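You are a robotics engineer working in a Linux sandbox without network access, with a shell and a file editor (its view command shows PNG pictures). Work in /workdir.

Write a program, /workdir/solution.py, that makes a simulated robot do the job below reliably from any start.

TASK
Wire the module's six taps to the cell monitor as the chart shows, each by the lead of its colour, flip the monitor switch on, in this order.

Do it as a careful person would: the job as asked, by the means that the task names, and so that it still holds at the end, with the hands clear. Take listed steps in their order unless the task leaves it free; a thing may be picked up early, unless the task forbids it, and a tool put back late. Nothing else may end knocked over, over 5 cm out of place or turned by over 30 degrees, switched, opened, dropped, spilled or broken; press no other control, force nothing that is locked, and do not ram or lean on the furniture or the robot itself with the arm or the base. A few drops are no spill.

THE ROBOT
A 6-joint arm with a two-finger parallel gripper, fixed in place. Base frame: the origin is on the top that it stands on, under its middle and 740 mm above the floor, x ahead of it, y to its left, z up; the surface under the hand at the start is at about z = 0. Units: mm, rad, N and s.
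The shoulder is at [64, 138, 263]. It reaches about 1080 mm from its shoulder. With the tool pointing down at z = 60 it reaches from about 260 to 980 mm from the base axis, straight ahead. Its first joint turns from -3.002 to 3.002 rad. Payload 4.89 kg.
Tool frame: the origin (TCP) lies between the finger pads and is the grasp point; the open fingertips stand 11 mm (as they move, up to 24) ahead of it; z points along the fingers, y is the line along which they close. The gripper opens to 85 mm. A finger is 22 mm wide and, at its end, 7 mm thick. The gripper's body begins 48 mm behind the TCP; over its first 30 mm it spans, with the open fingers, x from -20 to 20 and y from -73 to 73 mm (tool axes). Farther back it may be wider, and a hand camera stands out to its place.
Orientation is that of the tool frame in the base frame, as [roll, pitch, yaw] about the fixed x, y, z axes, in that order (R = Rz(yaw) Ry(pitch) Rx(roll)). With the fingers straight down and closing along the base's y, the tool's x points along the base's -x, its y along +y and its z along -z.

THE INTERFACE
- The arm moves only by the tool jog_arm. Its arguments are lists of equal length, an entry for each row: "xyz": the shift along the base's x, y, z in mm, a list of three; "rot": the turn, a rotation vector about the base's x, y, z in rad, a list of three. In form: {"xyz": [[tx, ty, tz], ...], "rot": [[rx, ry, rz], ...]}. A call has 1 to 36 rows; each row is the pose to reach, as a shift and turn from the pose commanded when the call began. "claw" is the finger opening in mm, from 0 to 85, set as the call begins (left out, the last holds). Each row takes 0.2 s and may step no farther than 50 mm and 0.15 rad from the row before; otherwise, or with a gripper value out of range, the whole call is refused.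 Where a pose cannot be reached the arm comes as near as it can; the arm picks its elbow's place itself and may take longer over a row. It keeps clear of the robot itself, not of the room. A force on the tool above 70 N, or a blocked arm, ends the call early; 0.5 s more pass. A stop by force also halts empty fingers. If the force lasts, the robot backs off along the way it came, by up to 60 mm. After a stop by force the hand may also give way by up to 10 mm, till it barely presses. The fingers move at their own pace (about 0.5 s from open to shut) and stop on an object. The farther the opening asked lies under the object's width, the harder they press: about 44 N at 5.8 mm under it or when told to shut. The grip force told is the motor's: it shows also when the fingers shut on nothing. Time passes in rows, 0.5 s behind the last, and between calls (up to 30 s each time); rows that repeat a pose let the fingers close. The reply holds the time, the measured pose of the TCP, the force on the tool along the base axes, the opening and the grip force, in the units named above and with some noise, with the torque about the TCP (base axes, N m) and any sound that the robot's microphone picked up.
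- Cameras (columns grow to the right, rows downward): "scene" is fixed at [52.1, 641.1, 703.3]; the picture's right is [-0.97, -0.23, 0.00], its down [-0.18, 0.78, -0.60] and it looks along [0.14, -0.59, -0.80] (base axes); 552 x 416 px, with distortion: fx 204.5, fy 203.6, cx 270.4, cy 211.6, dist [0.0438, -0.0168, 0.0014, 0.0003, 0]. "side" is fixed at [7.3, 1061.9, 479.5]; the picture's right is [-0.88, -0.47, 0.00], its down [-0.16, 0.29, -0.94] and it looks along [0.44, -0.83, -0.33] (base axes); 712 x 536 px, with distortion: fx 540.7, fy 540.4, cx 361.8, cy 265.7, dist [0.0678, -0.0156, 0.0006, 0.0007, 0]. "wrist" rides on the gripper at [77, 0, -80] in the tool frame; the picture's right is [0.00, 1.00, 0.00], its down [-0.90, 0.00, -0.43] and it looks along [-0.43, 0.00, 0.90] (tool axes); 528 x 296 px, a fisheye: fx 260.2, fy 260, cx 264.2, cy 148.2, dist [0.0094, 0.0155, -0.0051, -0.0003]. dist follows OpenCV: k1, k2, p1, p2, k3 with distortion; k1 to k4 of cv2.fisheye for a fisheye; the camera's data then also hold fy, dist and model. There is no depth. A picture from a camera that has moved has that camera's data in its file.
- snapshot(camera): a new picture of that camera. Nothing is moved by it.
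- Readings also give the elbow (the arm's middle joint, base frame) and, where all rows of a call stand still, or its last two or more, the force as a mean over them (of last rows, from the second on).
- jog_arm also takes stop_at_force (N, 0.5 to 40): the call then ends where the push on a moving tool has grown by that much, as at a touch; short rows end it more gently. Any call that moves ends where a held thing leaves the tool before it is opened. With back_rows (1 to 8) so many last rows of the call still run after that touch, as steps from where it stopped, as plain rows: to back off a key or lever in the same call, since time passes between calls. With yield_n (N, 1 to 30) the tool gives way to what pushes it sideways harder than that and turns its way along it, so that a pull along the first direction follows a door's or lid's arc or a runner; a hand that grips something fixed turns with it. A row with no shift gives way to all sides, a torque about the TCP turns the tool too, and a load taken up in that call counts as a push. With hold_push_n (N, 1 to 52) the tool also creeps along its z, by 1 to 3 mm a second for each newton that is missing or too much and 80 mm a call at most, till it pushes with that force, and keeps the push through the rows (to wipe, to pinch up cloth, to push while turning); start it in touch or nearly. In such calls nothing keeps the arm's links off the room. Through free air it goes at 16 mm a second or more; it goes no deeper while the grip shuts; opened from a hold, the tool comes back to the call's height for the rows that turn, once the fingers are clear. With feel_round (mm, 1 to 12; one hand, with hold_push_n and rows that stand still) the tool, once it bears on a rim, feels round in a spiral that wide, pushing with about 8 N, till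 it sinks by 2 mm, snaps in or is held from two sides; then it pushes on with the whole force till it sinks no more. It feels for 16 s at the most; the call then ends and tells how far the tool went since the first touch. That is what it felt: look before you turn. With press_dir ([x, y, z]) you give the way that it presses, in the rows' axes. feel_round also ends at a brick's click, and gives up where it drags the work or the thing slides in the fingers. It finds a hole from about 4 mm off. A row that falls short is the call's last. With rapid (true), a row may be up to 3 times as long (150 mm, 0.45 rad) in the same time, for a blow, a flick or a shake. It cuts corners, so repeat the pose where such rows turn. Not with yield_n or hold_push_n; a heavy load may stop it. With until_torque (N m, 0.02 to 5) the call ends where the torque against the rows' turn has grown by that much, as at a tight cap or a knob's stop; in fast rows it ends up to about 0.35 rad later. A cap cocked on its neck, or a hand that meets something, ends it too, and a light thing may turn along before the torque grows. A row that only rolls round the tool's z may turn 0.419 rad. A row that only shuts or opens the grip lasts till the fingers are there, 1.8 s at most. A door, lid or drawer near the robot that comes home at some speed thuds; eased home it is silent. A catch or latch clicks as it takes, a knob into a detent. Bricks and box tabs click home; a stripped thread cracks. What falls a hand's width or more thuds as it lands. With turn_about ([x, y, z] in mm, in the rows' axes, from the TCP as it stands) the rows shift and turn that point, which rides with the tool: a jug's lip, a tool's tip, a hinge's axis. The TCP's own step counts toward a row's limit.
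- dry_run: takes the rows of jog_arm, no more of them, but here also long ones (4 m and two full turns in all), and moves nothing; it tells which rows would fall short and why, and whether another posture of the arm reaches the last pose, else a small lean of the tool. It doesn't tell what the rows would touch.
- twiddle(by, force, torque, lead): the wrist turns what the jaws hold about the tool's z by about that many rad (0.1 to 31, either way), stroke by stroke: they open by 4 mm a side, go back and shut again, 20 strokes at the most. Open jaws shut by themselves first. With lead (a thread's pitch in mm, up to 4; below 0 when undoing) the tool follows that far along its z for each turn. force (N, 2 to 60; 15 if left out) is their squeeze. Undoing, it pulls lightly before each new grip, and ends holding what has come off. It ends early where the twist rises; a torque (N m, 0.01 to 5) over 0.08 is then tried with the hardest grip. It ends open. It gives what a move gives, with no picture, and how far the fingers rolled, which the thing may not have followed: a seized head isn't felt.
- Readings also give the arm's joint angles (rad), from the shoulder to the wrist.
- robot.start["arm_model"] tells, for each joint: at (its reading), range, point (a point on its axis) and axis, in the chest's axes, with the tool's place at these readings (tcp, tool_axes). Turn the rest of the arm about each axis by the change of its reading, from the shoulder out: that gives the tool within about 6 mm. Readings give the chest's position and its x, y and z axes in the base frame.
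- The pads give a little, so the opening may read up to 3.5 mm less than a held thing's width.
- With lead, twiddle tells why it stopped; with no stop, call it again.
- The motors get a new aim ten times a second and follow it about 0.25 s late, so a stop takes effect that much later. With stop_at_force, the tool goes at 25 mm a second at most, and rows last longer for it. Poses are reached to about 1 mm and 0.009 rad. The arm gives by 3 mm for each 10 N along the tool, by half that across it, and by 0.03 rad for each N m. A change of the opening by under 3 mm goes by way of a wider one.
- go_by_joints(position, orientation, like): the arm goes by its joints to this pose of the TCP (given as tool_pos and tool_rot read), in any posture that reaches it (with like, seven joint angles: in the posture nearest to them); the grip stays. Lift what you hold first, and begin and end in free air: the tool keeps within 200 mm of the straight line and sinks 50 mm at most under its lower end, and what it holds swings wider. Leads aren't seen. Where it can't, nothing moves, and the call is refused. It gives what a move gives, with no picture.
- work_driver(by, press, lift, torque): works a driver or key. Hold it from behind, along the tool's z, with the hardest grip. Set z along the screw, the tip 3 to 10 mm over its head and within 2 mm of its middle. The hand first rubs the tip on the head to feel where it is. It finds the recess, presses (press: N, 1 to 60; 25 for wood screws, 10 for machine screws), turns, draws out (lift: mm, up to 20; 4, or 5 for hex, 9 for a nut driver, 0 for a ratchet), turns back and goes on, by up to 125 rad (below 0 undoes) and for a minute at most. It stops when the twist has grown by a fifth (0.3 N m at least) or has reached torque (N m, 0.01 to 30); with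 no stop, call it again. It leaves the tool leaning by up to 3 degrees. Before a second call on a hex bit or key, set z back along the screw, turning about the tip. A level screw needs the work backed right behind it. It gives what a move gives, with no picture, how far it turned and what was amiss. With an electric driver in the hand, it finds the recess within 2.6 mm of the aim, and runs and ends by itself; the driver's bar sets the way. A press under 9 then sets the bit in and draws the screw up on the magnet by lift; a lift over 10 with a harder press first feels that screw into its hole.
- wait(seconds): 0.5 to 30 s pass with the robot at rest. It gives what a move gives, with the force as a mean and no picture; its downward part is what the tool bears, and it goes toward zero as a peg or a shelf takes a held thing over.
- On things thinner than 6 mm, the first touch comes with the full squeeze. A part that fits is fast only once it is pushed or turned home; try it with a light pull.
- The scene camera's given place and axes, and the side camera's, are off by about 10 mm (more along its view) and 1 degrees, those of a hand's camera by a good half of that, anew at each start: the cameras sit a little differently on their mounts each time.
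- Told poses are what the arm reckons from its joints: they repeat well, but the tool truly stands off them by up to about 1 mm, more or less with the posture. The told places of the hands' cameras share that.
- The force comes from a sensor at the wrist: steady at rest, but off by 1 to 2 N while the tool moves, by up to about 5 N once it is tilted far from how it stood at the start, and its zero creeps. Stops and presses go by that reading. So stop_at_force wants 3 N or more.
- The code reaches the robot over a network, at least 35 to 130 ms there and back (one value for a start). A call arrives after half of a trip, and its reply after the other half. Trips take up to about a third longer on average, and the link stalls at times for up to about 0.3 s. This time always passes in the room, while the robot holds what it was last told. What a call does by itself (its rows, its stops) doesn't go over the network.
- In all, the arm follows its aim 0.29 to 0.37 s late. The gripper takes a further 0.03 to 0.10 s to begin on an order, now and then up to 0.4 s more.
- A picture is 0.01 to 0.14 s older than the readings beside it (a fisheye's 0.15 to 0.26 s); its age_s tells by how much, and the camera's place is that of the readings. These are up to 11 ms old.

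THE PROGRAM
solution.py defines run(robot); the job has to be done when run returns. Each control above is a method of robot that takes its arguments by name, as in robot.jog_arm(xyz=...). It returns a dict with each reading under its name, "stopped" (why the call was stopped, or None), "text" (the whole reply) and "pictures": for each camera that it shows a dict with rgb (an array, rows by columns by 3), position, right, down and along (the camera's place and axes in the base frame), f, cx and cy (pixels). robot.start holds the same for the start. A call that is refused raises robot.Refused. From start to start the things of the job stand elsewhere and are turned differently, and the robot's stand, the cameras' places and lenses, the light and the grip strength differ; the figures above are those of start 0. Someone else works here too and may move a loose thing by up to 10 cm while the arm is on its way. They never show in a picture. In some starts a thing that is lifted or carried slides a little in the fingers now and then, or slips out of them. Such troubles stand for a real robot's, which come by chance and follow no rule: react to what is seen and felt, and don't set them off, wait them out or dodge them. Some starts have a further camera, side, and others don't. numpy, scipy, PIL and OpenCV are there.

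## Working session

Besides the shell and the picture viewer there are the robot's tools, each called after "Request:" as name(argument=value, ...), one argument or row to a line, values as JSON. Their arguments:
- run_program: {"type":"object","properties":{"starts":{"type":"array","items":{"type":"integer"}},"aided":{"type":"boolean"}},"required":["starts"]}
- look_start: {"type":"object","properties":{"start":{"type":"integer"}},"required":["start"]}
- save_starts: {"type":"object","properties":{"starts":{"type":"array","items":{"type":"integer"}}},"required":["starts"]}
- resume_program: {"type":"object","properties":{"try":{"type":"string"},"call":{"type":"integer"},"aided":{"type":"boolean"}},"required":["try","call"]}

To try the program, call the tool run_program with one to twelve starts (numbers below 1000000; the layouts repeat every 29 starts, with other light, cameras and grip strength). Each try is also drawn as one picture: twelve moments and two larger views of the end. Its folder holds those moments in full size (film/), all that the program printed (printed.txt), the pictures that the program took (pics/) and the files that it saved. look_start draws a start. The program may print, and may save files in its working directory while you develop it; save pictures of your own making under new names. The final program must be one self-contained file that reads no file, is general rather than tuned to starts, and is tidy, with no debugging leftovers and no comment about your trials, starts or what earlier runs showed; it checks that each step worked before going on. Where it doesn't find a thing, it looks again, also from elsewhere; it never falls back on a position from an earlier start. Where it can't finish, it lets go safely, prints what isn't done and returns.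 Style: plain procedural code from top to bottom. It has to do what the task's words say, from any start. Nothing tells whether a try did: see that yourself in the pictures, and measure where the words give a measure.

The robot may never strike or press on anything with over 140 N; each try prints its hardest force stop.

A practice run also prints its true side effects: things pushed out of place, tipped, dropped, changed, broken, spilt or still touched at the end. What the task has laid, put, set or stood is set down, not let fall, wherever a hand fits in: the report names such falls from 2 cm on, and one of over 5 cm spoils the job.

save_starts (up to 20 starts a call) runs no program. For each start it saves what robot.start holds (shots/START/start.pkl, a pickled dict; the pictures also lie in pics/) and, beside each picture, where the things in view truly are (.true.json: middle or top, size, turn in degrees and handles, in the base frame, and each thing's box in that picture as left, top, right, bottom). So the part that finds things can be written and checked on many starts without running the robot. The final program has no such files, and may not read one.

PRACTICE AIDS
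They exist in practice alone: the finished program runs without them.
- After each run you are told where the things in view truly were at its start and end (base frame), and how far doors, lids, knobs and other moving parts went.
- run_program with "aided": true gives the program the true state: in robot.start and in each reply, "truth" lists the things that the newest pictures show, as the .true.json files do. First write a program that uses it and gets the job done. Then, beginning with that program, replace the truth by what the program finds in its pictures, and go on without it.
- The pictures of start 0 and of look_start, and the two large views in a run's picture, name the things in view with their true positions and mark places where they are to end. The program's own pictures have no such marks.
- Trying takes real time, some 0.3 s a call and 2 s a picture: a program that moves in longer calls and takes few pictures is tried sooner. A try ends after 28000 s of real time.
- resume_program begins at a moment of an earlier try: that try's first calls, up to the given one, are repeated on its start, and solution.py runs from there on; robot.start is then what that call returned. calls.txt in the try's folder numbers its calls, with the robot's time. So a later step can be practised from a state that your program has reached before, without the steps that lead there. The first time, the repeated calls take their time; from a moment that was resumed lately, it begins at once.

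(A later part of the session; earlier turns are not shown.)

```bash
cd /workdir; python3 -c "
from PIL import Image
for cam in ['scene','wrist']:
  ims=[Image.open(f'shots/{i}/pics/000_{cam}.png') for i in (range(12,29) if cam=='scene' else range(29))]
  print([i.size for i in ims])
  W,H=ims[0].size
  n=5 if cam=='scene' else 5
  m=Image.new('RGB',(W*n,H*((len(ims)+n-1)//n)))
  for k,i in enumerate(ims): m.paste(i.resize((W,H)),((k%n)*W,(k//n)*H))
  m.resize((m.size[0]*3//4,m.size[1]*3//4)).save(f'pics/m_{cam}.png')
"
```

```text
[(552, 416), (552, 416), (552, 416), (552, 416), (552, 416), (552, 416), (552, 416), (552, 416), (552, 416), (552, 416), (552, 416), (552, 416), (552, 416), (552, 416), (552, 416), (552, 416), (552, 416)]
[(528, 296), (528, 296), (528, 296), (528, 296), (528, 296), (528, 296), (528, 296), (528, 296), (528, 296), (528, 296), (528, 296), (528, 296), (528, 296), (528, 296), (528, 296), (528, 296), (528, 296), (528, 296), (528, 296), (528, 296), (528, 296), (528, 296), (528, 296), (528, 296), (528, 296), (528, 296), (528, 296), (528, 296), (528, 296)]
```

View /workdir/pics/m_scene.png

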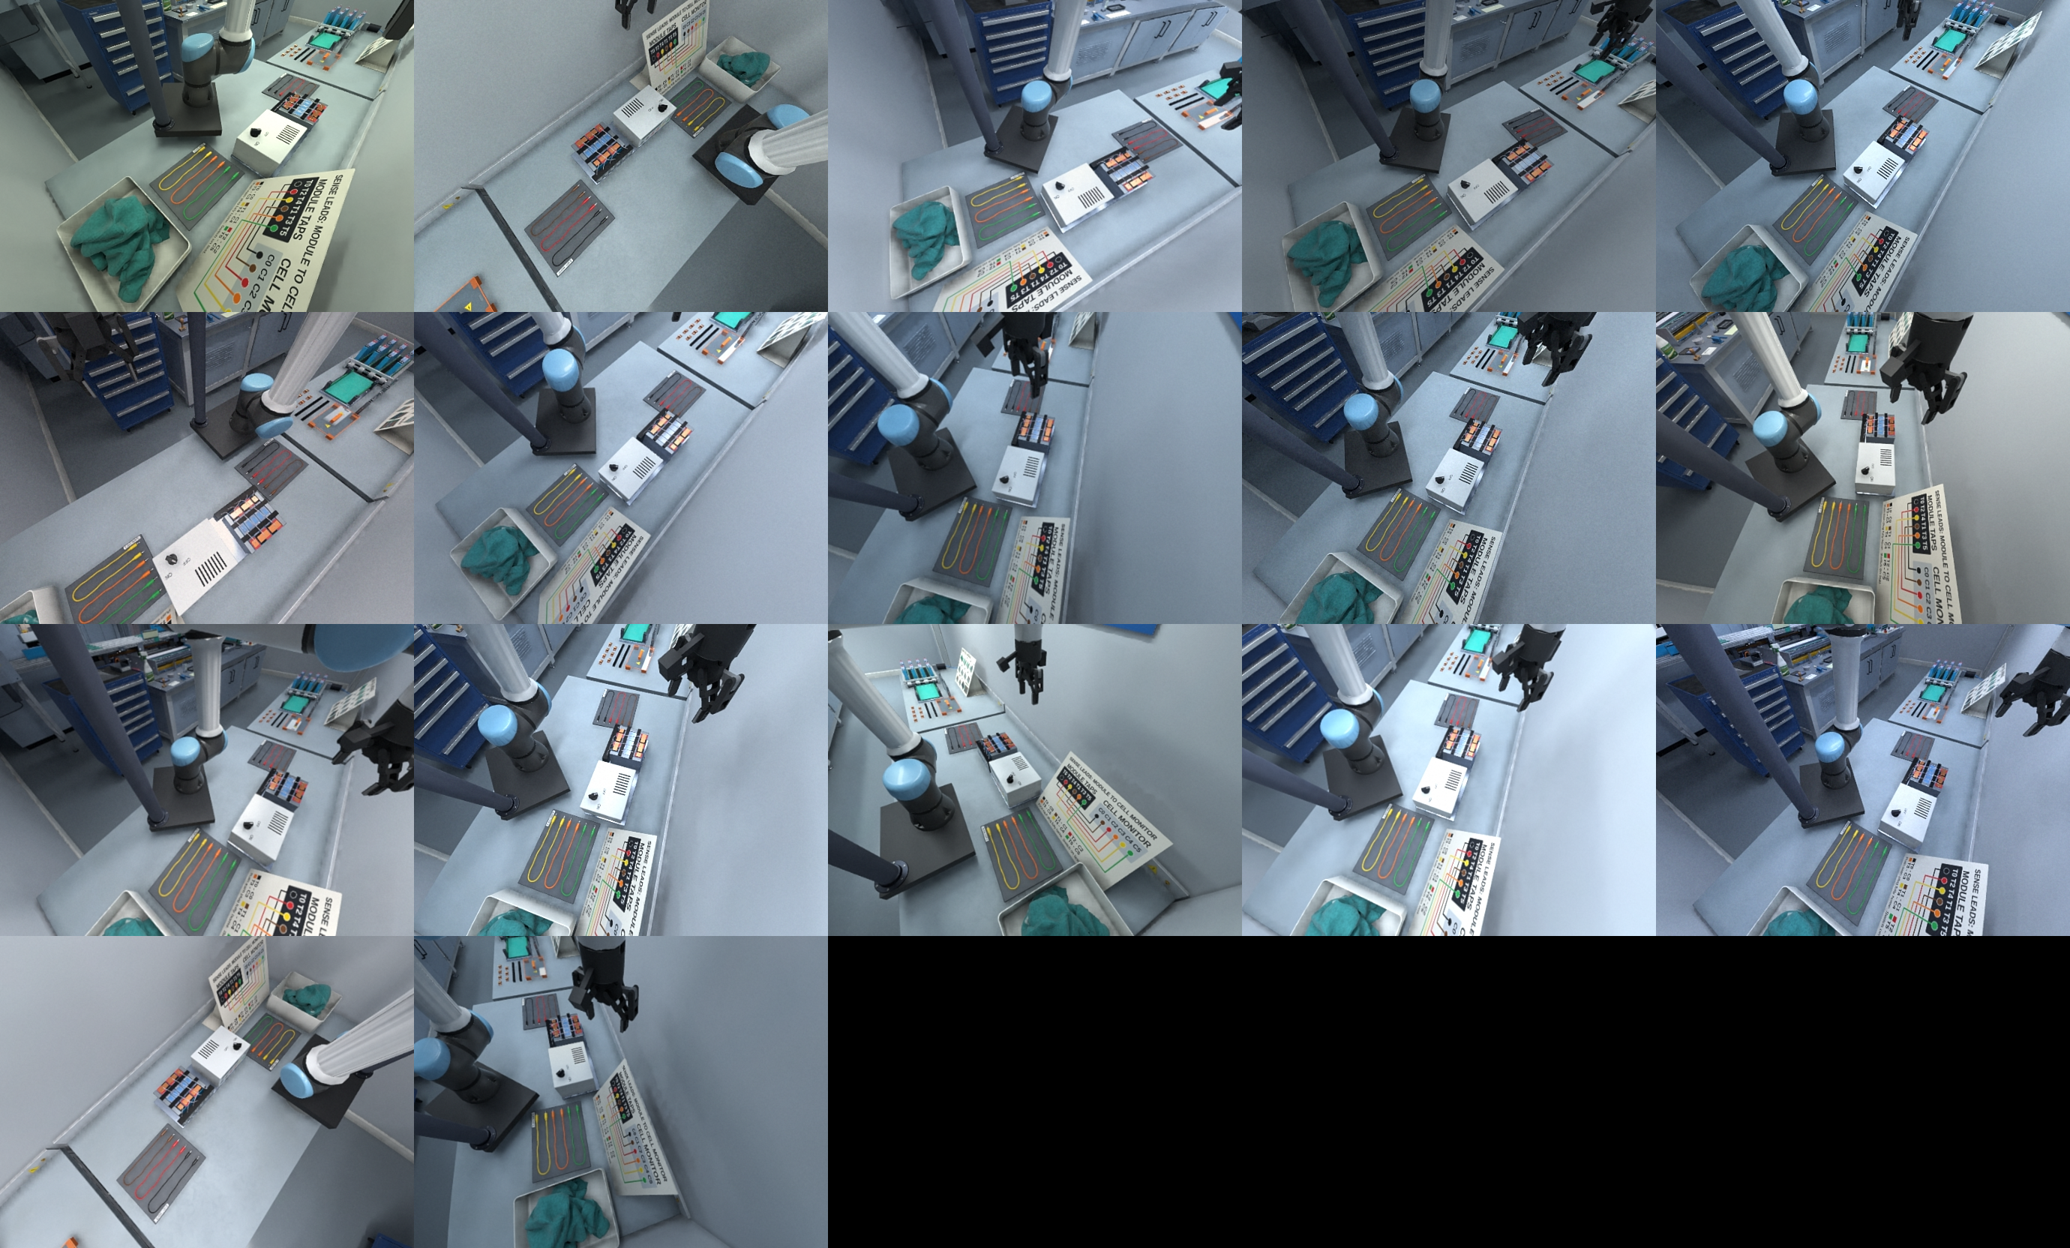

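View /workdir/pics/m_wrist.png

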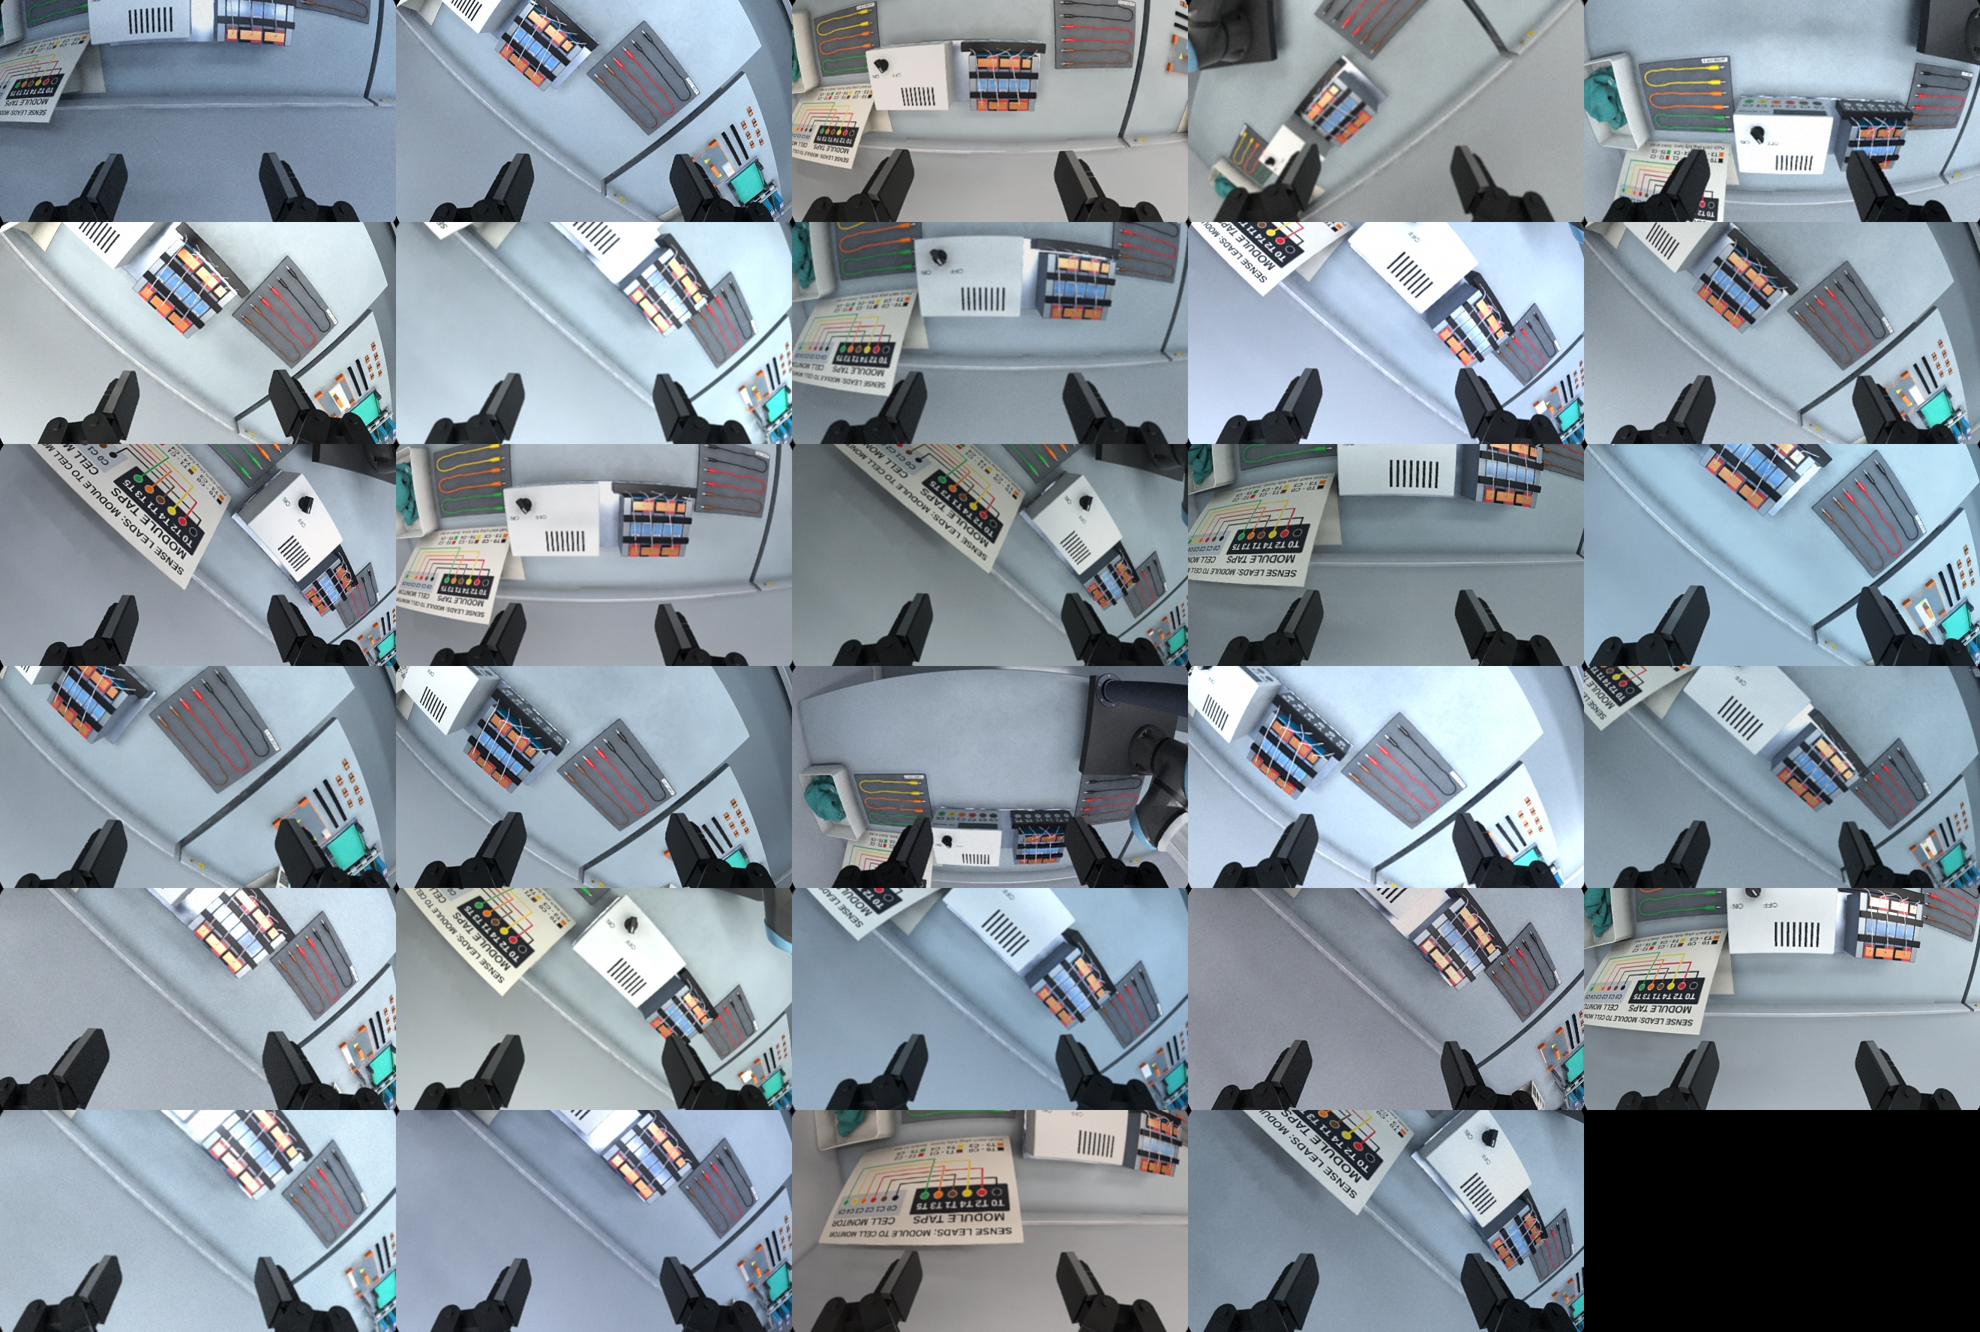

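```bash
cd /workdir; cat > solution.py <<'E'
import numpy as np, pickle
from scipy.spatial.transform import Rotation as Rot
def R_of(yaw, tilt=0.0):
    # tool -x points along heading yaw; tilt>0 leans the fingers toward the heading
    return Rot.from_euler('z',yaw)*Rot.from_euler('y',-tilt)*Rot.from_matrix(np.diag([-1.,1,-1]))
def run(robot):
    st={'p':np.array(robot.start['tool_pos'],float),'R':Rot.from_euler('xyz',robot.start['tool_rot'])}
    shots=[]
    def go(p,R,**kw):
        p=np.array(p,float)
        d=p-st['p']; rv=(R*st['R'].inv()).as_rotvec()
        n=int(max(1,np.ceil(np.linalg.norm(d)/40),np.ceil(np.linalg.norm(rv)/0.14)))
        f=np.r_[np.arange(1,n+1)/n,1,1]
        r=robot.jog_arm(xyz=[list(d*a) for a in f],rot=[list(rv*a) for a in f],**kw)
        st['p'],st['R']=p,R
        print('->',p,r['text'],list(r['pictures']))
        return r
    def snap(tag):
        r=robot.snapshot(camera='wrist'); shots.append((tag,r)); print(tag,r['text'])
    print([a for a in dir(robot) if not a.startswith('_')])
    go([400,100,350],R_of(0)); snap('over')
    go([300,250,160],R_of(0,0.3),claw=20); snap('mod')
    go([300,0,160],R_of(0,0.3)); snap('mon')
    go([320,0,90],R_of(0,0.0)); snap('mon2')
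    go([320,250,90],R_of(0,0.0)); snap('mod2')
    go([320,250,220],R_of(0,0.0))
    go([440,-50,200],R_of(0,0.0),claw=85); snap('switch')
    go([400,-330,260],R_of(0,0.3)); snap('chart')
    go([312,-174,120],R_of(np.pi/2)); snap('mat2')
    go([312,-174,250],R_of(0))
    go([312,424,250],R_of(0))
    go([312,424,120],R_of(-np.pi/2)); snap('mat1')
    go([292,424,50],R_of(-np.pi/2),claw=30); snap('mat1b')
    pickle.dump(shots,open('shots.pkl','wb'))
E
```

```text
(no output)
```

Request:
run_program(
  starts=[0],
  aided=true,
)

```text
start 0: the program ran to its end; ended at 33 s after 23 calls; force stops 0; side effects: none; picture: runs/004_start0/film.png
truly, at the start (base frame, mm): black lead middle [240.0, 561.0, 10.0]; black plug middle [220.0, 424.0, 14.0], turned -180.0 degrees; black plug middle [260.0, 424.0, 14.0], turned 180.0 degrees; brown lead middle [384.0, 561.0, 10.0]; brown plug middle [364.0, 424.0, 14.0], turned -180.0 degrees; brown plug middle [404.0, 424.0, 14.0], turned 180.0 degrees; red lead middle [312.0, 561.0, 10.0]; red plug middle [292.0, 424.0, 14.0], turned -180.0 degrees; red plug middle [332.0, 424.0, 14.0], turned 180.0 degrees; orange lead middle [312.0, -311.0, 10.0]; orange plug middle [292.0, -174.0, 14.0], turned 0.0 degrees; orange plug middle [332.0, -174.0, 14.0], turned 0.0 degrees; yellow lead middle [240.0, -311.0, 10.0]; yellow plug middle [220.0, -174.0, 14.0], turned 0.0 degrees; yellow plug middle [260.0, -174.0, 14.0], turned 0.0 degrees; green lead middle [384.0, -311.0, 10.0]
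truly, at the end (base frame, mm): black lead middle [240.0, 561.0, 10.0]; black plug middle [220.0, 424.0, 14.0], turned -180.0 degrees; black plug middle [260.0, 424.0, 14.0], turned 180.0 degrees; brown lead middle [384.0, 561.0, 10.0]; brown plug middle [364.0, 424.0, 14.0], turned -180.0 degrees; brown plug middle [404.0, 424.0, 14.0], turned 180.0 degrees; red lead middle [312.0, 561.0, 10.0]; red plug middle [292.0, 424.0, 14.0], turned -180.0 degrees; red plug middle [332.0, 424.0, 14.0], turned 180.0 degrees; orange lead middle [312.0, -311.0, 10.0]; orange plug middle [292.0, -174.0, 14.0], turned 0.0 degrees; orange plug middle [332.0, -174.0, 14.0], turned 0.0 degrees; yellow lead middle [240.0, -311.0, 10.0]; yellow plug middle [220.0, -174.0, 14.0], turned 0.0 degrees; yellow plug middle [260.0, -174.0, 14.0], turned 0.0 degrees; green lead middle [384.0, -311.0, 10.0]
1.9]
tool_rot: [-3.093, -0.005, -1.617]
contact_force: [5.5, -15.8, 26.5]
ft_torque: [0.11, -1.19, -0.67]
finger_gap: 86.8
finger_force: 4.8
joint angles: [-0.562, -0.38, 0.0, 2.779, 2.443, 1.552, -2.087]
elbow: [-70.0, 90.0, 657.9]
out of reach, approached as far as the arm can: row 12 (row 12: the arm would meet the robot's body; short by 5.0 mm and 0.035 rad)
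joints allow a turn about the tool's z of: [5.061, -0.873]
chest position: [0.1, -0.1, 263.2]
chest axes: [[1.0, 0.0, 0.0003], [0.0, 1.0, 0.0], [-0.0003, 0.0, 1.0]]
heard: click []
mat2 taken
-> [ 312. -174.  250.] time_s: 23.9
tool_pos: [313.4, 6.0, 253.0]
tool_rot: [-3.136, 0.009, 3.109]
contact_force: [-0.1, 0.0, -0.4]
mean force: [-0.4, 0.09, 0.03]
ft_torque: [-0.01, -0.02, -0.01]
finger_gap: 85.1
finger_force: 0.1
joint angles: [-0.534, -0.677, 0.0, 2.506, 1.84, 1.571, -0.501]
elbow: [-166.0, 141.9, 594.1]
joints allow a turn about the tool's z of: [3.491, -2.443]
chest position: [0.2, -0.1, 263.2]
chest axes: [[1.0, 0.0, 0.0], [0.0, 1.0, 0.0], [0.0, 0.0, 1.0]] []
-> [312. 424. 250.] time_s: 28.0
tool_pos: [313.4, 603.9, 252.9]
tool_rot: [-3.138, 0.007, 3.109]
contact_force: [-0.5, -0.5, 0.0]
mean force: [-0.17, 0.5, 0.11]
ft_torque: [0.07, -0.07, -0.01]
finger_gap: 85.1
finger_force: 0.0
joint angles: [0.97, 0.438, 0.0, 1.532, 1.972, 1.58, 1.004]
elbow: [156.0, 153.1, 648.1]
joints allow a turn about the tool's z of: [1.92, -4.014]
chest position: [0.2, -0.1, 263.2]
chest axes: [[1.0, 0.0, 0.0], [0.0, 1.0, 0.0], [0.0, 0.0, 1.0]] []
-> [312. 424. 120.] time_s: 31.4
tool_pos: [313.7, 604.2, 122.7]
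tool_rot: [-3.134, 0.007, 1.534]
contact_force: [-0.3, -0.1, 0.1]
mean force: [-0.25, -0.09, 0.19]
ft_torque: [0.02, -0.05, 0.0]
finger_gap: 85.1
finger_force: 0.0
joint angles: [0.967, 0.6, 0.0, 1.656, 2.246, 1.569, 2.574]
elbow: [190.9, 201.0, 613.9]
joints allow a turn about the tool's z of: [0.349, -5.585]
chest position: [0.2, -0.1, 263.2]
chest axes: [[1.0, 0.0, 0.0], [0.0, 1.0, 0.0], [0.0, 0.0, 1.0]] []
mat1 taken
-> [292. 424.  50.] time_s: 32.9
tool_pos: [294.1, 603.6, 53.2]
tool_rot: [-3.135, 0.007, 1.541]
contact_force: [-0.3, 0.0, 0.4]
mean force: [-0.45, 0.45, -0.01]
ft_torque: [0.01, -0.05, 0.02]
finger_gap: 30.0
finger_force: 0.1
joint angles: [0.991, 0.7, 0.0, 1.71, 2.402, 1.569, 2.592]
elbow: [203.9, 233.1, 588.0]
joints allow a turn about the tool's z of: [0.349, -5.585]
chest position: [0.2, -0.1, 263.2]
chest axes: [[1.0, 0.0, 0.0], [0.0, 1.0, 0.0], [0.0, 0.0, 1.0]] []
mat1b taken
```

```bash
cd /workdir; ls -R runs/004_start0; cat runs/004_start0/calls.txt | cut -c1-200; head -c 7000 runs/004_start0/printed.txt
```

```text
runs/004_start0:
calls.txt
film
film.png
pics
printed.txt
shots.pkl
solution.py

runs/004_start0/film:
00_0s.png
01_6s.png
02_6s.png
03_12s.png
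04_12s.png
05_17s.png
06_17s.png
07_24s.png
08_24s.png
09_31s.png
10_31s.png
11_33s.png

runs/004_start0/pics:
000_scene.json
000_scene.png
000_side.json
000_side.png
000_wrist.json
000_wrist.png
002_wrist.json
002_wrist.png
004_wrist.json
004_wrist.png
007_wrist.json
007_wrist.png
009_wrist.json
009_wrist.png
011_wrist.json
011_wrist.png
015_wrist.json
015_wrist.png
018_wrist.json
018_wrist.png
020_wrist.json
020_wrist.png
026_wrist.json
026_wrist.png
028_wrist.json
028_wrist.png
1 2.0 s jog_arm
2 2.1 s snapshot
3 4.5 s jog_arm
4 4.6 s snapshot
5 5.6 s jog_arm
6 5.7 s snapshot
7 7.3 s jog_arm
8 7.4 s snapshot
9 9.9 s jog_arm
10 9.9 s snapshot
11 11.8 s jog_arm
12 14.6 s jog_arm
13 14.7 s snapshot
14 17.3 s jog_arm
15 17.4 s snapshot
16 20.4 s jog_arm
17 20.5 s snapshot
18 23.9 s jog_arm
19 28.0 s jog_arm
20 31.4 s jog_arm
21 31.5 s snapshot
22 32.9 s jog_arm
23 33.0 s snapshot
['Refused', 'start']
-> [400. 100. 350.] time_s: 2.0
tool_pos: [399.9, 100.3, 350.0]
tool_rot: [3.142, 0.0, 3.142]
contact_force: [0.1, -0.4, 0.1]
mean force: [-0.19, -0.55, -0.26]
ft_torque: [0.06, 0.01, 0.0]
finger_gap: 85.1
finger_force: 0.0
joint angles: [-0.101, -0.382, 0.0, 2.121, 1.738, 1.571, -0.101]
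elbow: [-96.9, 23.0, 657.1]
joints allow a turn about the tool's z of: [3.142, -2.967]
chest position: [0.2, -0.1, 263.2]
chest axes: [[1.0, 0.0, 0.0], [0.0, 1.0, 0.0], [0.0, 0.0, 1.0]] []
over taken
-> [300. 250. 160.] time_s: 4.5
tool_pos: [299.9, 249.2, 159.7]
tool_rot: [3.14, 0.302, 3.138]
contact_force: [0.8, -0.4, 0.2]
mean force: [0.71, 0.42, 0.2]
ft_torque: [0.06, 0.11, 0.03]
finger_gap: 19.9
finger_force: 0.1
joint angles: [0.517, -0.129, 0.0, 2.653, 2.789, 1.717, 0.501]
elbow: [8.9, -21.1, 685.0]
joints allow a turn about the tool's z of: [2.443, -3.491]
chest position: [0.2, -0.1, 263.2]
chest axes: [[1.0, 0.0, 0.0], [0.0, 1.0, 0.0], [0.0, 0.0, 1.0]] []
mod taken
-> [300.   0. 160.] time_s: 5.6
tool_pos: [299.8, 183.0, 160.0]
tool_rot: [3.136, 0.302, 3.138]
contact_force: [0.6, 0.6, 0.4]
ft_torque: [-0.08, 0.12, -0.04]
finger_gap: 19.9
finger_force: 0.1
joint angles: [0.257, -0.321, 0.0, 2.78, 2.752, 1.642, 0.248]
elbow: [-71.9, -27.0, 666.1]
out of reach, approached as far as the arm can: row 2 (row 2: the arm would meet the robot's body; short by 5.0 mm and 0.0 rad)
joints allow a turn about the tool's z of: [2.793, -3.316]
chest position: [0.2, -0.1, 263.2]
chest axes: [[1.0, 0.0, 0.0], [0.0, 1.0, 0.0], [0.0, 0.0, 1.0]] []
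mon taken
-> [320.   0.  90.] time_s: 7.3
tool_pos: [319.6, 182.7, 89.5]
tool_rot: [3.14, 0.0, 3.138]
contact_force: [0.2, 0.2, 0.2]
mean force: [0.31, 0.14, -0.16]
ft_torque: [-0.03, 0.03, 0.0]
finger_gap: 19.9
finger_force: 0.1
joint angles: [0.176, 0.054, 0.0, 2.655, 2.71, 1.569, 0.18]
elbow: [82.0, 11.1, 686.9]
joints allow a turn about the tool's z of: [2.793, -3.142]
chest position: [0.2, -0.1, 263.2]
chest axes: [[1.0, 0.0, 0.0], [0.0, 1.0, 0.0], [0.0, 0.0, 1.0]] []
mon2 taken
-> [320. 250.  90.] time_s: 9.9
tool_pos: [319.5, 432.9, 89.9]
tool_rot: [3.14, 0.0, 3.138]
contact_force: [-0.2, -0.6, 0.3]
mean force: [-0.16, 0.36, 0.04]
ft_torque: [0.08, -0.04, 0.0]
finger_gap: 19.9
finger_force: 0.0
joint angles: [0.761, 0.398, 0.0, 2.142, 2.541, 1.571, 0.766]
elbow: [174.0, 118.8, 655.0]
joints allow a turn about the tool's z of: [2.269, -3.665]
chest position: [0.2, -0.1, 263.2]
chest axes: [[1.0, 0.0, 0.0], [0.0, 1.0, 0.0], [0.0, 0.0, 1.0]] []
mod2 taken
-> [320. 250. 220.] time_s: 11.8
tool_pos: [319.5, 432.6, 220.2]
tool_rot: [3.14, 0.0, 3.138]
contact_force: [-0.3, 0.0, -0.3]
mean force: [-0.44, -0.34, 0.37]
ft_torque: [0.0, -0.05, 0.0]
finger_gap: 19.9
finger_force: 0.1
joint angles: [0.761, 0.148, 0.0, 2.023, 2.171, 1.571, 0.764]
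elbow: [100.0, 47.8, 683.0]
joints allow a turn about the tool's z of: [2.269, -3.665]
chest position: [0.2, -0.1, 263.2]
chest axes: [[1.0, 0.0, 0.0], [0.0, 1.0, 0.0], [0.0, 0.0, 1.0]] []
-> [440. -50. 200.] time_s: 14.6
tool_pos: [439.7, 132.8, 199.9]
tool_rot: [3.142, 0.002, 3.138]
contact_force: [-0.1, 0.5, 0.1]
mean force: [0.17, -0.35, 0.0]
ft_torque: [-0.08, 0.0, 0.0]
finger_gap: 85.1
finger_force: 0.1
joint angles: [-0.003, -0.063, 0.0, 2.311, 2.248, 1.571, 0.0]
elbow: [33.0, 7.0, 686.9]
joints allow a turn about the tool's z of: [2.967, -2.967]
chest position: [0.2, -0.1, 263.2]
chest axes: [[1.0, 0.0, 0.0], [0.0, 1.0, 0.0], [0.0, 0.0, 1.0]] []
switch taken
-> [ 400. -330.  260.] time_s: 17.3
tool_pos: [399.6, -147.3, 259.9]
tool_rot: [3.136, 0.299, -3.142]
contact_force: [0.2, 0.7, -0.3]
mean force: [0.41, -0.11, -0.22]
ft_torque: [-0.07, 0.02, -0.04]
finger_gap: 85.1
finger_force: 0.1
joint angles: [-0.956, -0.417, 0.0, 2.457, 2.213, 1.325, -0.935]
elbow: [-33.1, 145.0, 652.1]
joints allow a turn about the tool's z of: [3.84, -2.094]
chest position: [0.2, -0.1, 263.2]
chest axes: [[1.0, 0.0, 0.0], [0.0, 1.0, 0.0], [0.0, 0.0, 1.0]] []
chart taken
-> [ 312. -174.  120.] time_s: 20.4
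tool_pos: [318.6, 1.3, 131.9]
tool_rot: [-3.093, -0.005, -1.617]
contact_force: [5.5, -15.8, 26.5]
ft_torque: [0.11, -1.19, -0.67]
finger_gap: 86.8
finger_force: 4.8
joint angles: [-0.562, -0.38, 0.0, 2.779, 2.443, 1.552, -2.087]
elbow: [-70.0, 90.0, 657.9]
out of reach, approached as far as the arm can: row 12 (row 12: the arm would meet the robot's body; short by 5.0 mm and 0.035 rad)
joints allow a turn about the tool's z of: [5.061, -0.873]
chest position: [0.1, -0.1, 263.2]
chest axes: [[1.0, 0.0, 0.0003], [0.0, 1.0, 0.0], [-0.0003, 0.0, 1.0]]
heard: click []
mat2 taken
-> [ 312. -174.  250.] time_s: 23.9
tool_pos: [313.4, 6.0, 253.0]
tool_rot: [-3.136, 0.009, 3.109]
contact_force: [-0.1, 0.0, -0.4]
mean force: [-0.4, 0.09, 0.03]
ft_torque: [-0.01, -0.02, -0.01]
finger_gap: 85.1
finger_force: 0.1
joint angles: [-0.534, -0.677, 0.0, 2.506, 1.84, 1.571, -0.501]
elbow: [-166.0, 141.9, 594.1]
joints allow a turn about the tool's z of: [3.491, -2.443]
chest position: [0.2, -0.1, 263.2]
chest axes: [[1.0, 0.0, 0.0], [0.0, 1.0, 0.0], [0.0, 0.0, 1.0]] []
-> [312. 424. 250.] time_s: 28.0
tool_pos: [313.4, 603.9, 252.9]
tool_rot: [-3.138, 0.007, 3.109]
contact_force: [-0.5, -0.5, 0.0]
mean force: [-0.17, 0.5, 0.11]
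ft_torque: [0.07, -0.07, -0.01]
finger_gap: 85.1
finger_force: 0.0
joint angles: [0.97, 0.438, 0.0, 1.532, 1.972, 1.58, 1.004]
elbow: [156.0, 153.1, 648.1]
joints allow a turn about the tool's z of: [1.92, -4.014]
chest position: [0.2, -0.1, 263.2]
chest axes: [[1.0, 0.0, 0.0], [0.0, 1.0, 0.0], [0.0, 0.0, 1.0]] []
-> [312. 424. 120.] time_s: 31.4
tool_pos: [313.7, 604.2, 122.7]
tool_rot: [-3.134, 0.007, 1.534]
contact_force: [-0.3, -0.1, 0.1]
mean force: [-0.25, -0.09, 0.19]
ft_torque: [0.02, -0.05, 0.0]
finger_gap: 85.1
finger_force: 0.0
joint angles: [0.967, 0.6, 0.0, 1.656, 2.246, 1.569, 2.574]
elbow: [190.9, 201.0, 613.9]
joints allow a turn about the tool's z of: [0.349, -5.585]
chest position: [0.2, -0.1, 263.2]
chest axes: [[1.0, 0.0, 0.0], [0.0, 1.0, 0.0], [0.0, 0.0, 1.0]] []
mat1 taken
-> [292. 424.  50.] time_s: 32.9
tool_pos: [294.1, 603.6, 53.2]
tool_rot: [-3.135, 0.007, 1.541]
contact_force: [-0.3, 0.0, 0.4]
mean force: [-0.45, 0.45, -0.01]
ft_torque: [0.01, -0.05, 0.02]
finger_gap: 30.0
finger_force: 0.1
joint angles: [0.991, 0.7, 0.0, 1.71, 2.402, 1.569, 2.592]
elbow: [203.9, 233.1, 588.0]
joints allow a turn about the tool's z of: [0.349, -5.585]
chest position: [0.2, -0.1, 263.2]
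chest axes: [[1.0, 0.0, 0.0], [0.0, 1.0, 0.0], [0.0, 0.0, 1.0]] []
mat1b taken
```

View /workdir/runs/004_start0/film.png

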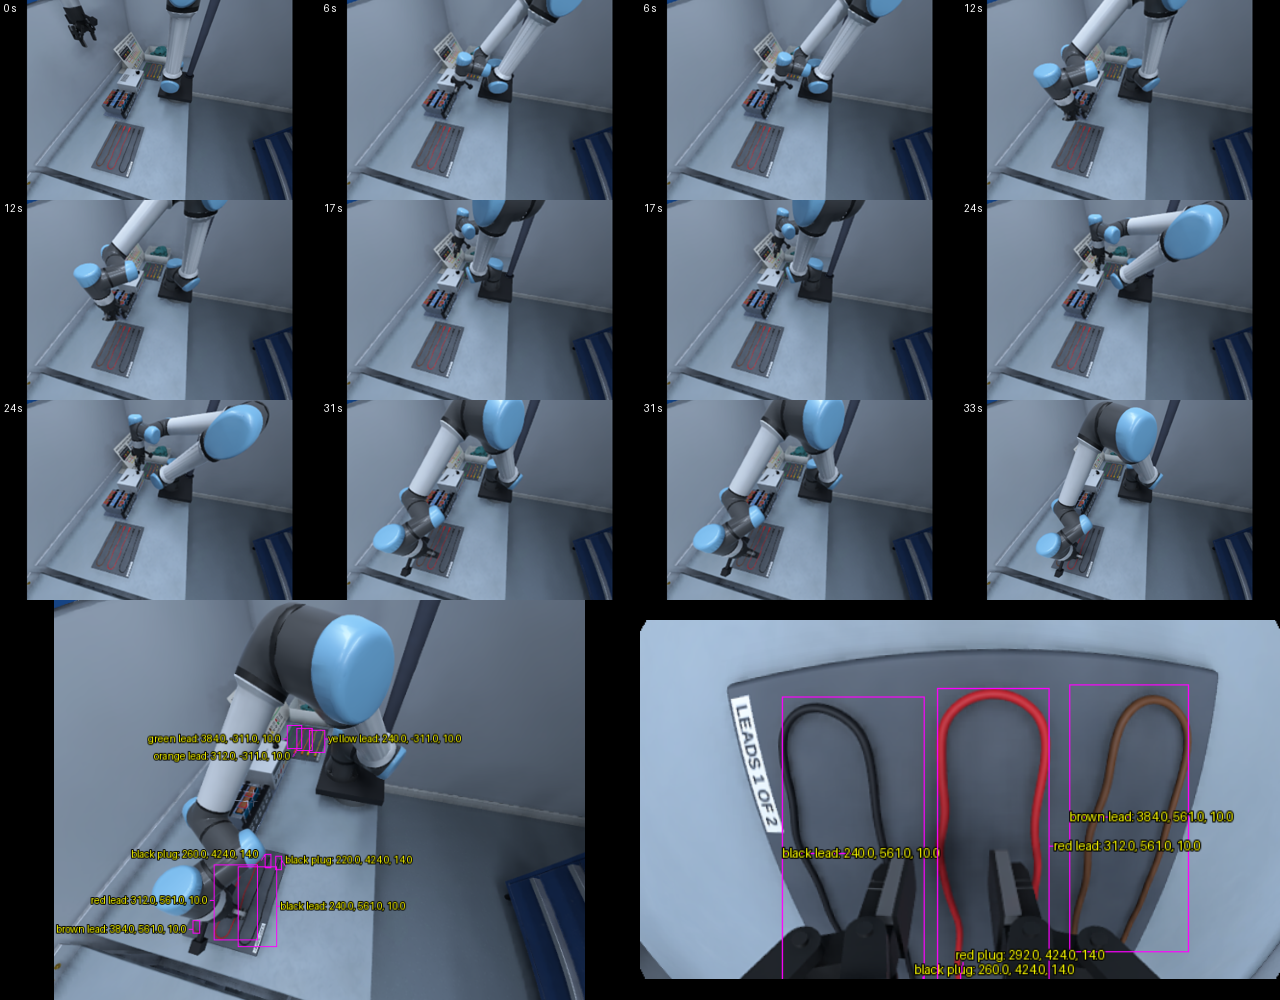

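```bash
cd /workdir; cat > mont.py <<'E'
import sys
from PIL import Image, ImageDraw
def mont(files,out,n=2,s=2,crop=None):
    ims=[Image.open(f).convert('RGB') for f in files]
    if crop: ims=[i.crop(crop) for i in ims]
    W,H=ims[0].size; W=int(W*s);H=int(H*s)
    m=Image.new('RGB',(W*n,H*((len(ims)+n-1)//n)))
    for k,(i,f) in enumerate(zip(ims,files)):
        i=i.resize((W,H),Image.BICUBIC); ImageDraw.Draw(i).text((3,3),f.split('/')[-1],fill=(255,255,0))
        m.paste(i,((k%n)*W,(k//n)*H))
    m.save(out)
if __name__=='__main__':
    mont(sys.argv[4:],sys.argv[1],int(sys.argv[2]),float(sys.argv[3]))
E
R=runs/004_start0/pics; python3 mont.py pics/a.png 2 1.8 $R/002_wrist.png $R/004_wrist.png $R/007_wrist.png $R/009_wrist.png $R/018_wrist.png $R/020_wrist.png
```

```text
(no output)
```

View /workdir/pics/a.png

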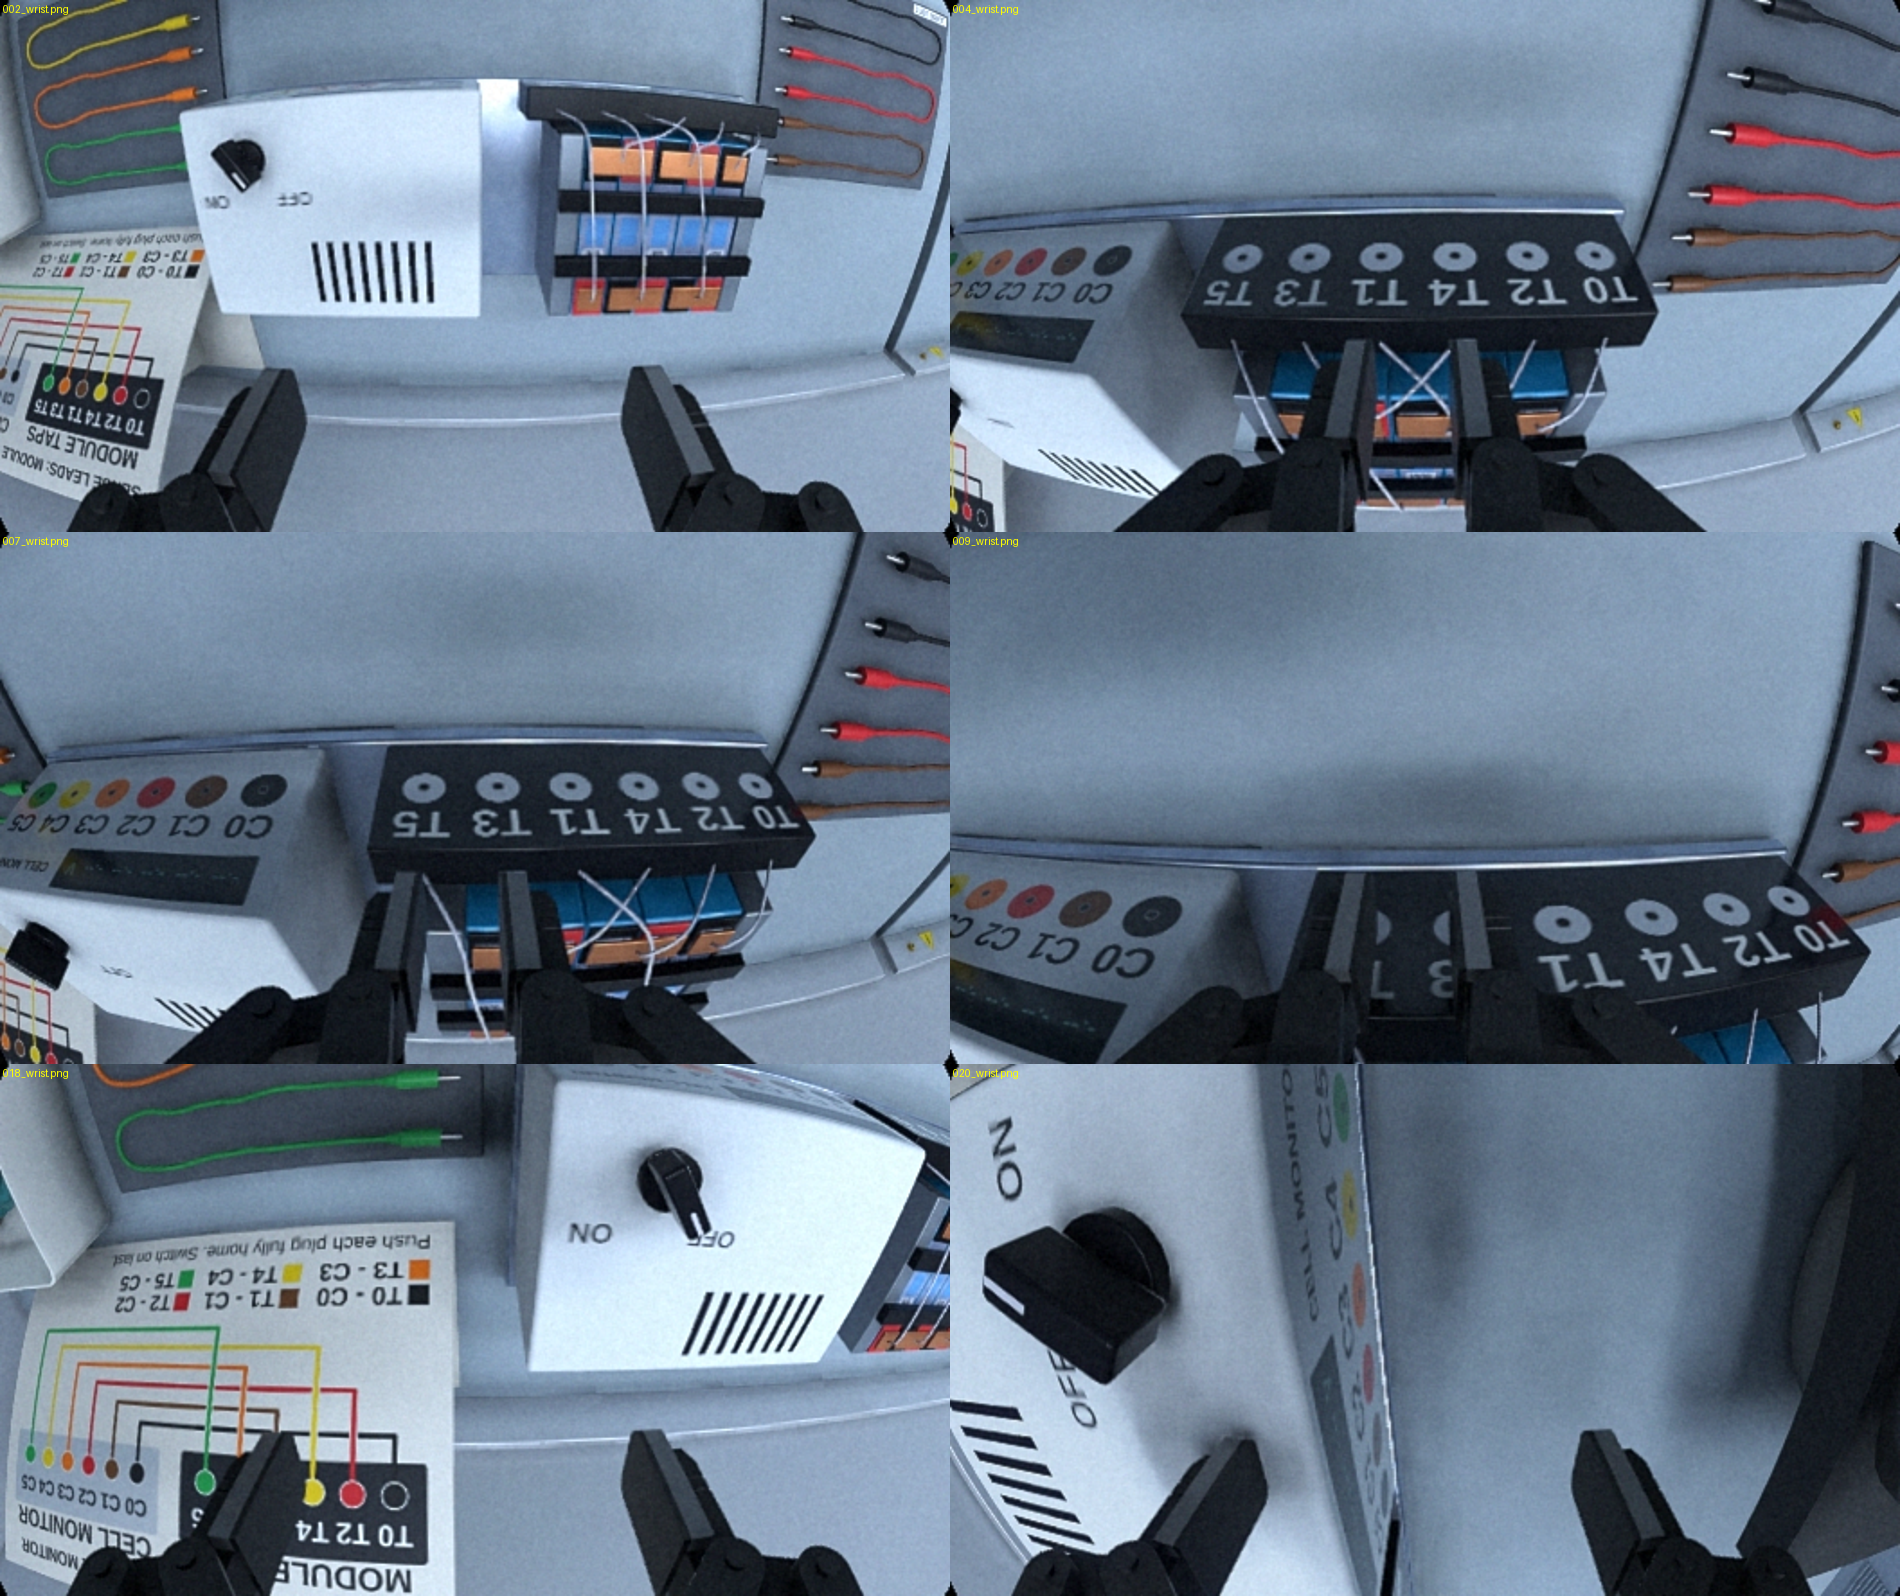

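```bash
cd /workdir; cat > solution.py <<'E'
import numpy as np, pickle
from scipy.spatial.transform import Rotation as Rot
def R_of(yaw, tilt=0.0):
    return Rot.from_euler('z',yaw)*Rot.from_euler('y',-tilt)*Rot.from_matrix(np.diag([-1.,1,-1]))
def run(robot):
    st={'p':np.array(robot.start['tool_pos'],float),'R':Rot.from_euler('xyz',robot.start['tool_rot'])}
    shots=[]
    def go(p,R,**kw):
        p=np.array(p,float)
        d=p-st['p']; rv=(R*st['R'].inv()).as_rotvec()
        n=int(max(1,np.ceil(np.linalg.norm(d)/40),np.ceil(np.linalg.norm(rv)/0.14)))
        f=np.r_[np.arange(1,n+1)/n,1,1]
        r=robot.jog_arm(xyz=[list(d*a) for a in f],rot=[list(rv*a) for a in f],**kw)
        st['p'],st['R']=p,R
        if 'out of reach' in r['text']:
            st['p']=np.array(r['tool_pos']);st['R']=Rot.from_euler('xyz',r['tool_rot']); print('SHORT')
        print('->',p,r['tool_pos'],r['tool_rot'],r['joint angles'],r['stopped'])
        return r
    def snap(tag):
        robot.wait(seconds=0.5)
        r=robot.snapshot(camera='wrist'); shots.append((tag,r)); print(tag,list(r))
    def dry(ps):
        r=robot.dry_run(xyz=[list(np.array(p)-st['p']) for p,R in ps],rot=[list((R*st['R'].inv()).as_rotvec()) for p,R in ps])
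        print('DRY',[p for p,R in ps],r)
    go([400,100,350],R_of(0)); snap('over')
    dry([([330,0,200],R_of(0)),([330,0,50],R_of(0))])
    dry([([330,-50,200],R_of(0)),([330,-50,50],R_of(0)),([300,-50,50],R_of(0))])
    dry([([220,-174,200],R_of(np.pi/2)),([220,-174,14],R_of(np.pi/2))])
    dry([([260,-174,200],R_of(np.pi/2)),([260,-174,14],R_of(np.pi/2))])
    dry([([220,-24,200],R_of(np.pi/2)),([220,-24,14],R_of(np.pi/2))])
    dry([([260,-24,200],R_of(np.pi/2)),([260,-24,14],R_of(np.pi/2))])
    dry([([292,-24,200],R_of(np.pi/2)),([292,-24,14],R_of(np.pi/2))])
    go([340,250,220],R_of(0),claw=85)
    go([340,250,130],R_of(0)); snap('a')
    go([320,130,130],R_of(0)); snap('b')
    go([330,20,130],R_of(0)); snap('c')
    go([330,20,170],R_of(0.6)); snap('d')
    go([330,130,170],R_of(-0.6)); snap('e')
    go([330,300,170],R_of(-0.7)); snap('f')
    go([330,300,170],R_of(0.5,0.25)); snap('g')
    go([440,-20,210],R_of(0)); snap('h')
    go([440,-20,210],R_of(0.8)); snap('i')
    go([340,300,210],R_of(0))
    go([312,400,100],R_of(-np.pi/2)); snap('j')
    go([292,424,50],R_of(-np.pi/2),claw=30); snap('k')
    go([292,428,20],R_of(-np.pi/2),claw=30); snap('l')
    go([292,428,20],R_of(-np.pi/2),claw=0); snap('m')
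    go([292,428,100],R_of(-np.pi/2)); snap('n')
    go([300,300,100],R_of(0)); snap('o')
    pickle.dump(shots,open('shots.pkl','wb'))
E
```

```text
(no output)
```

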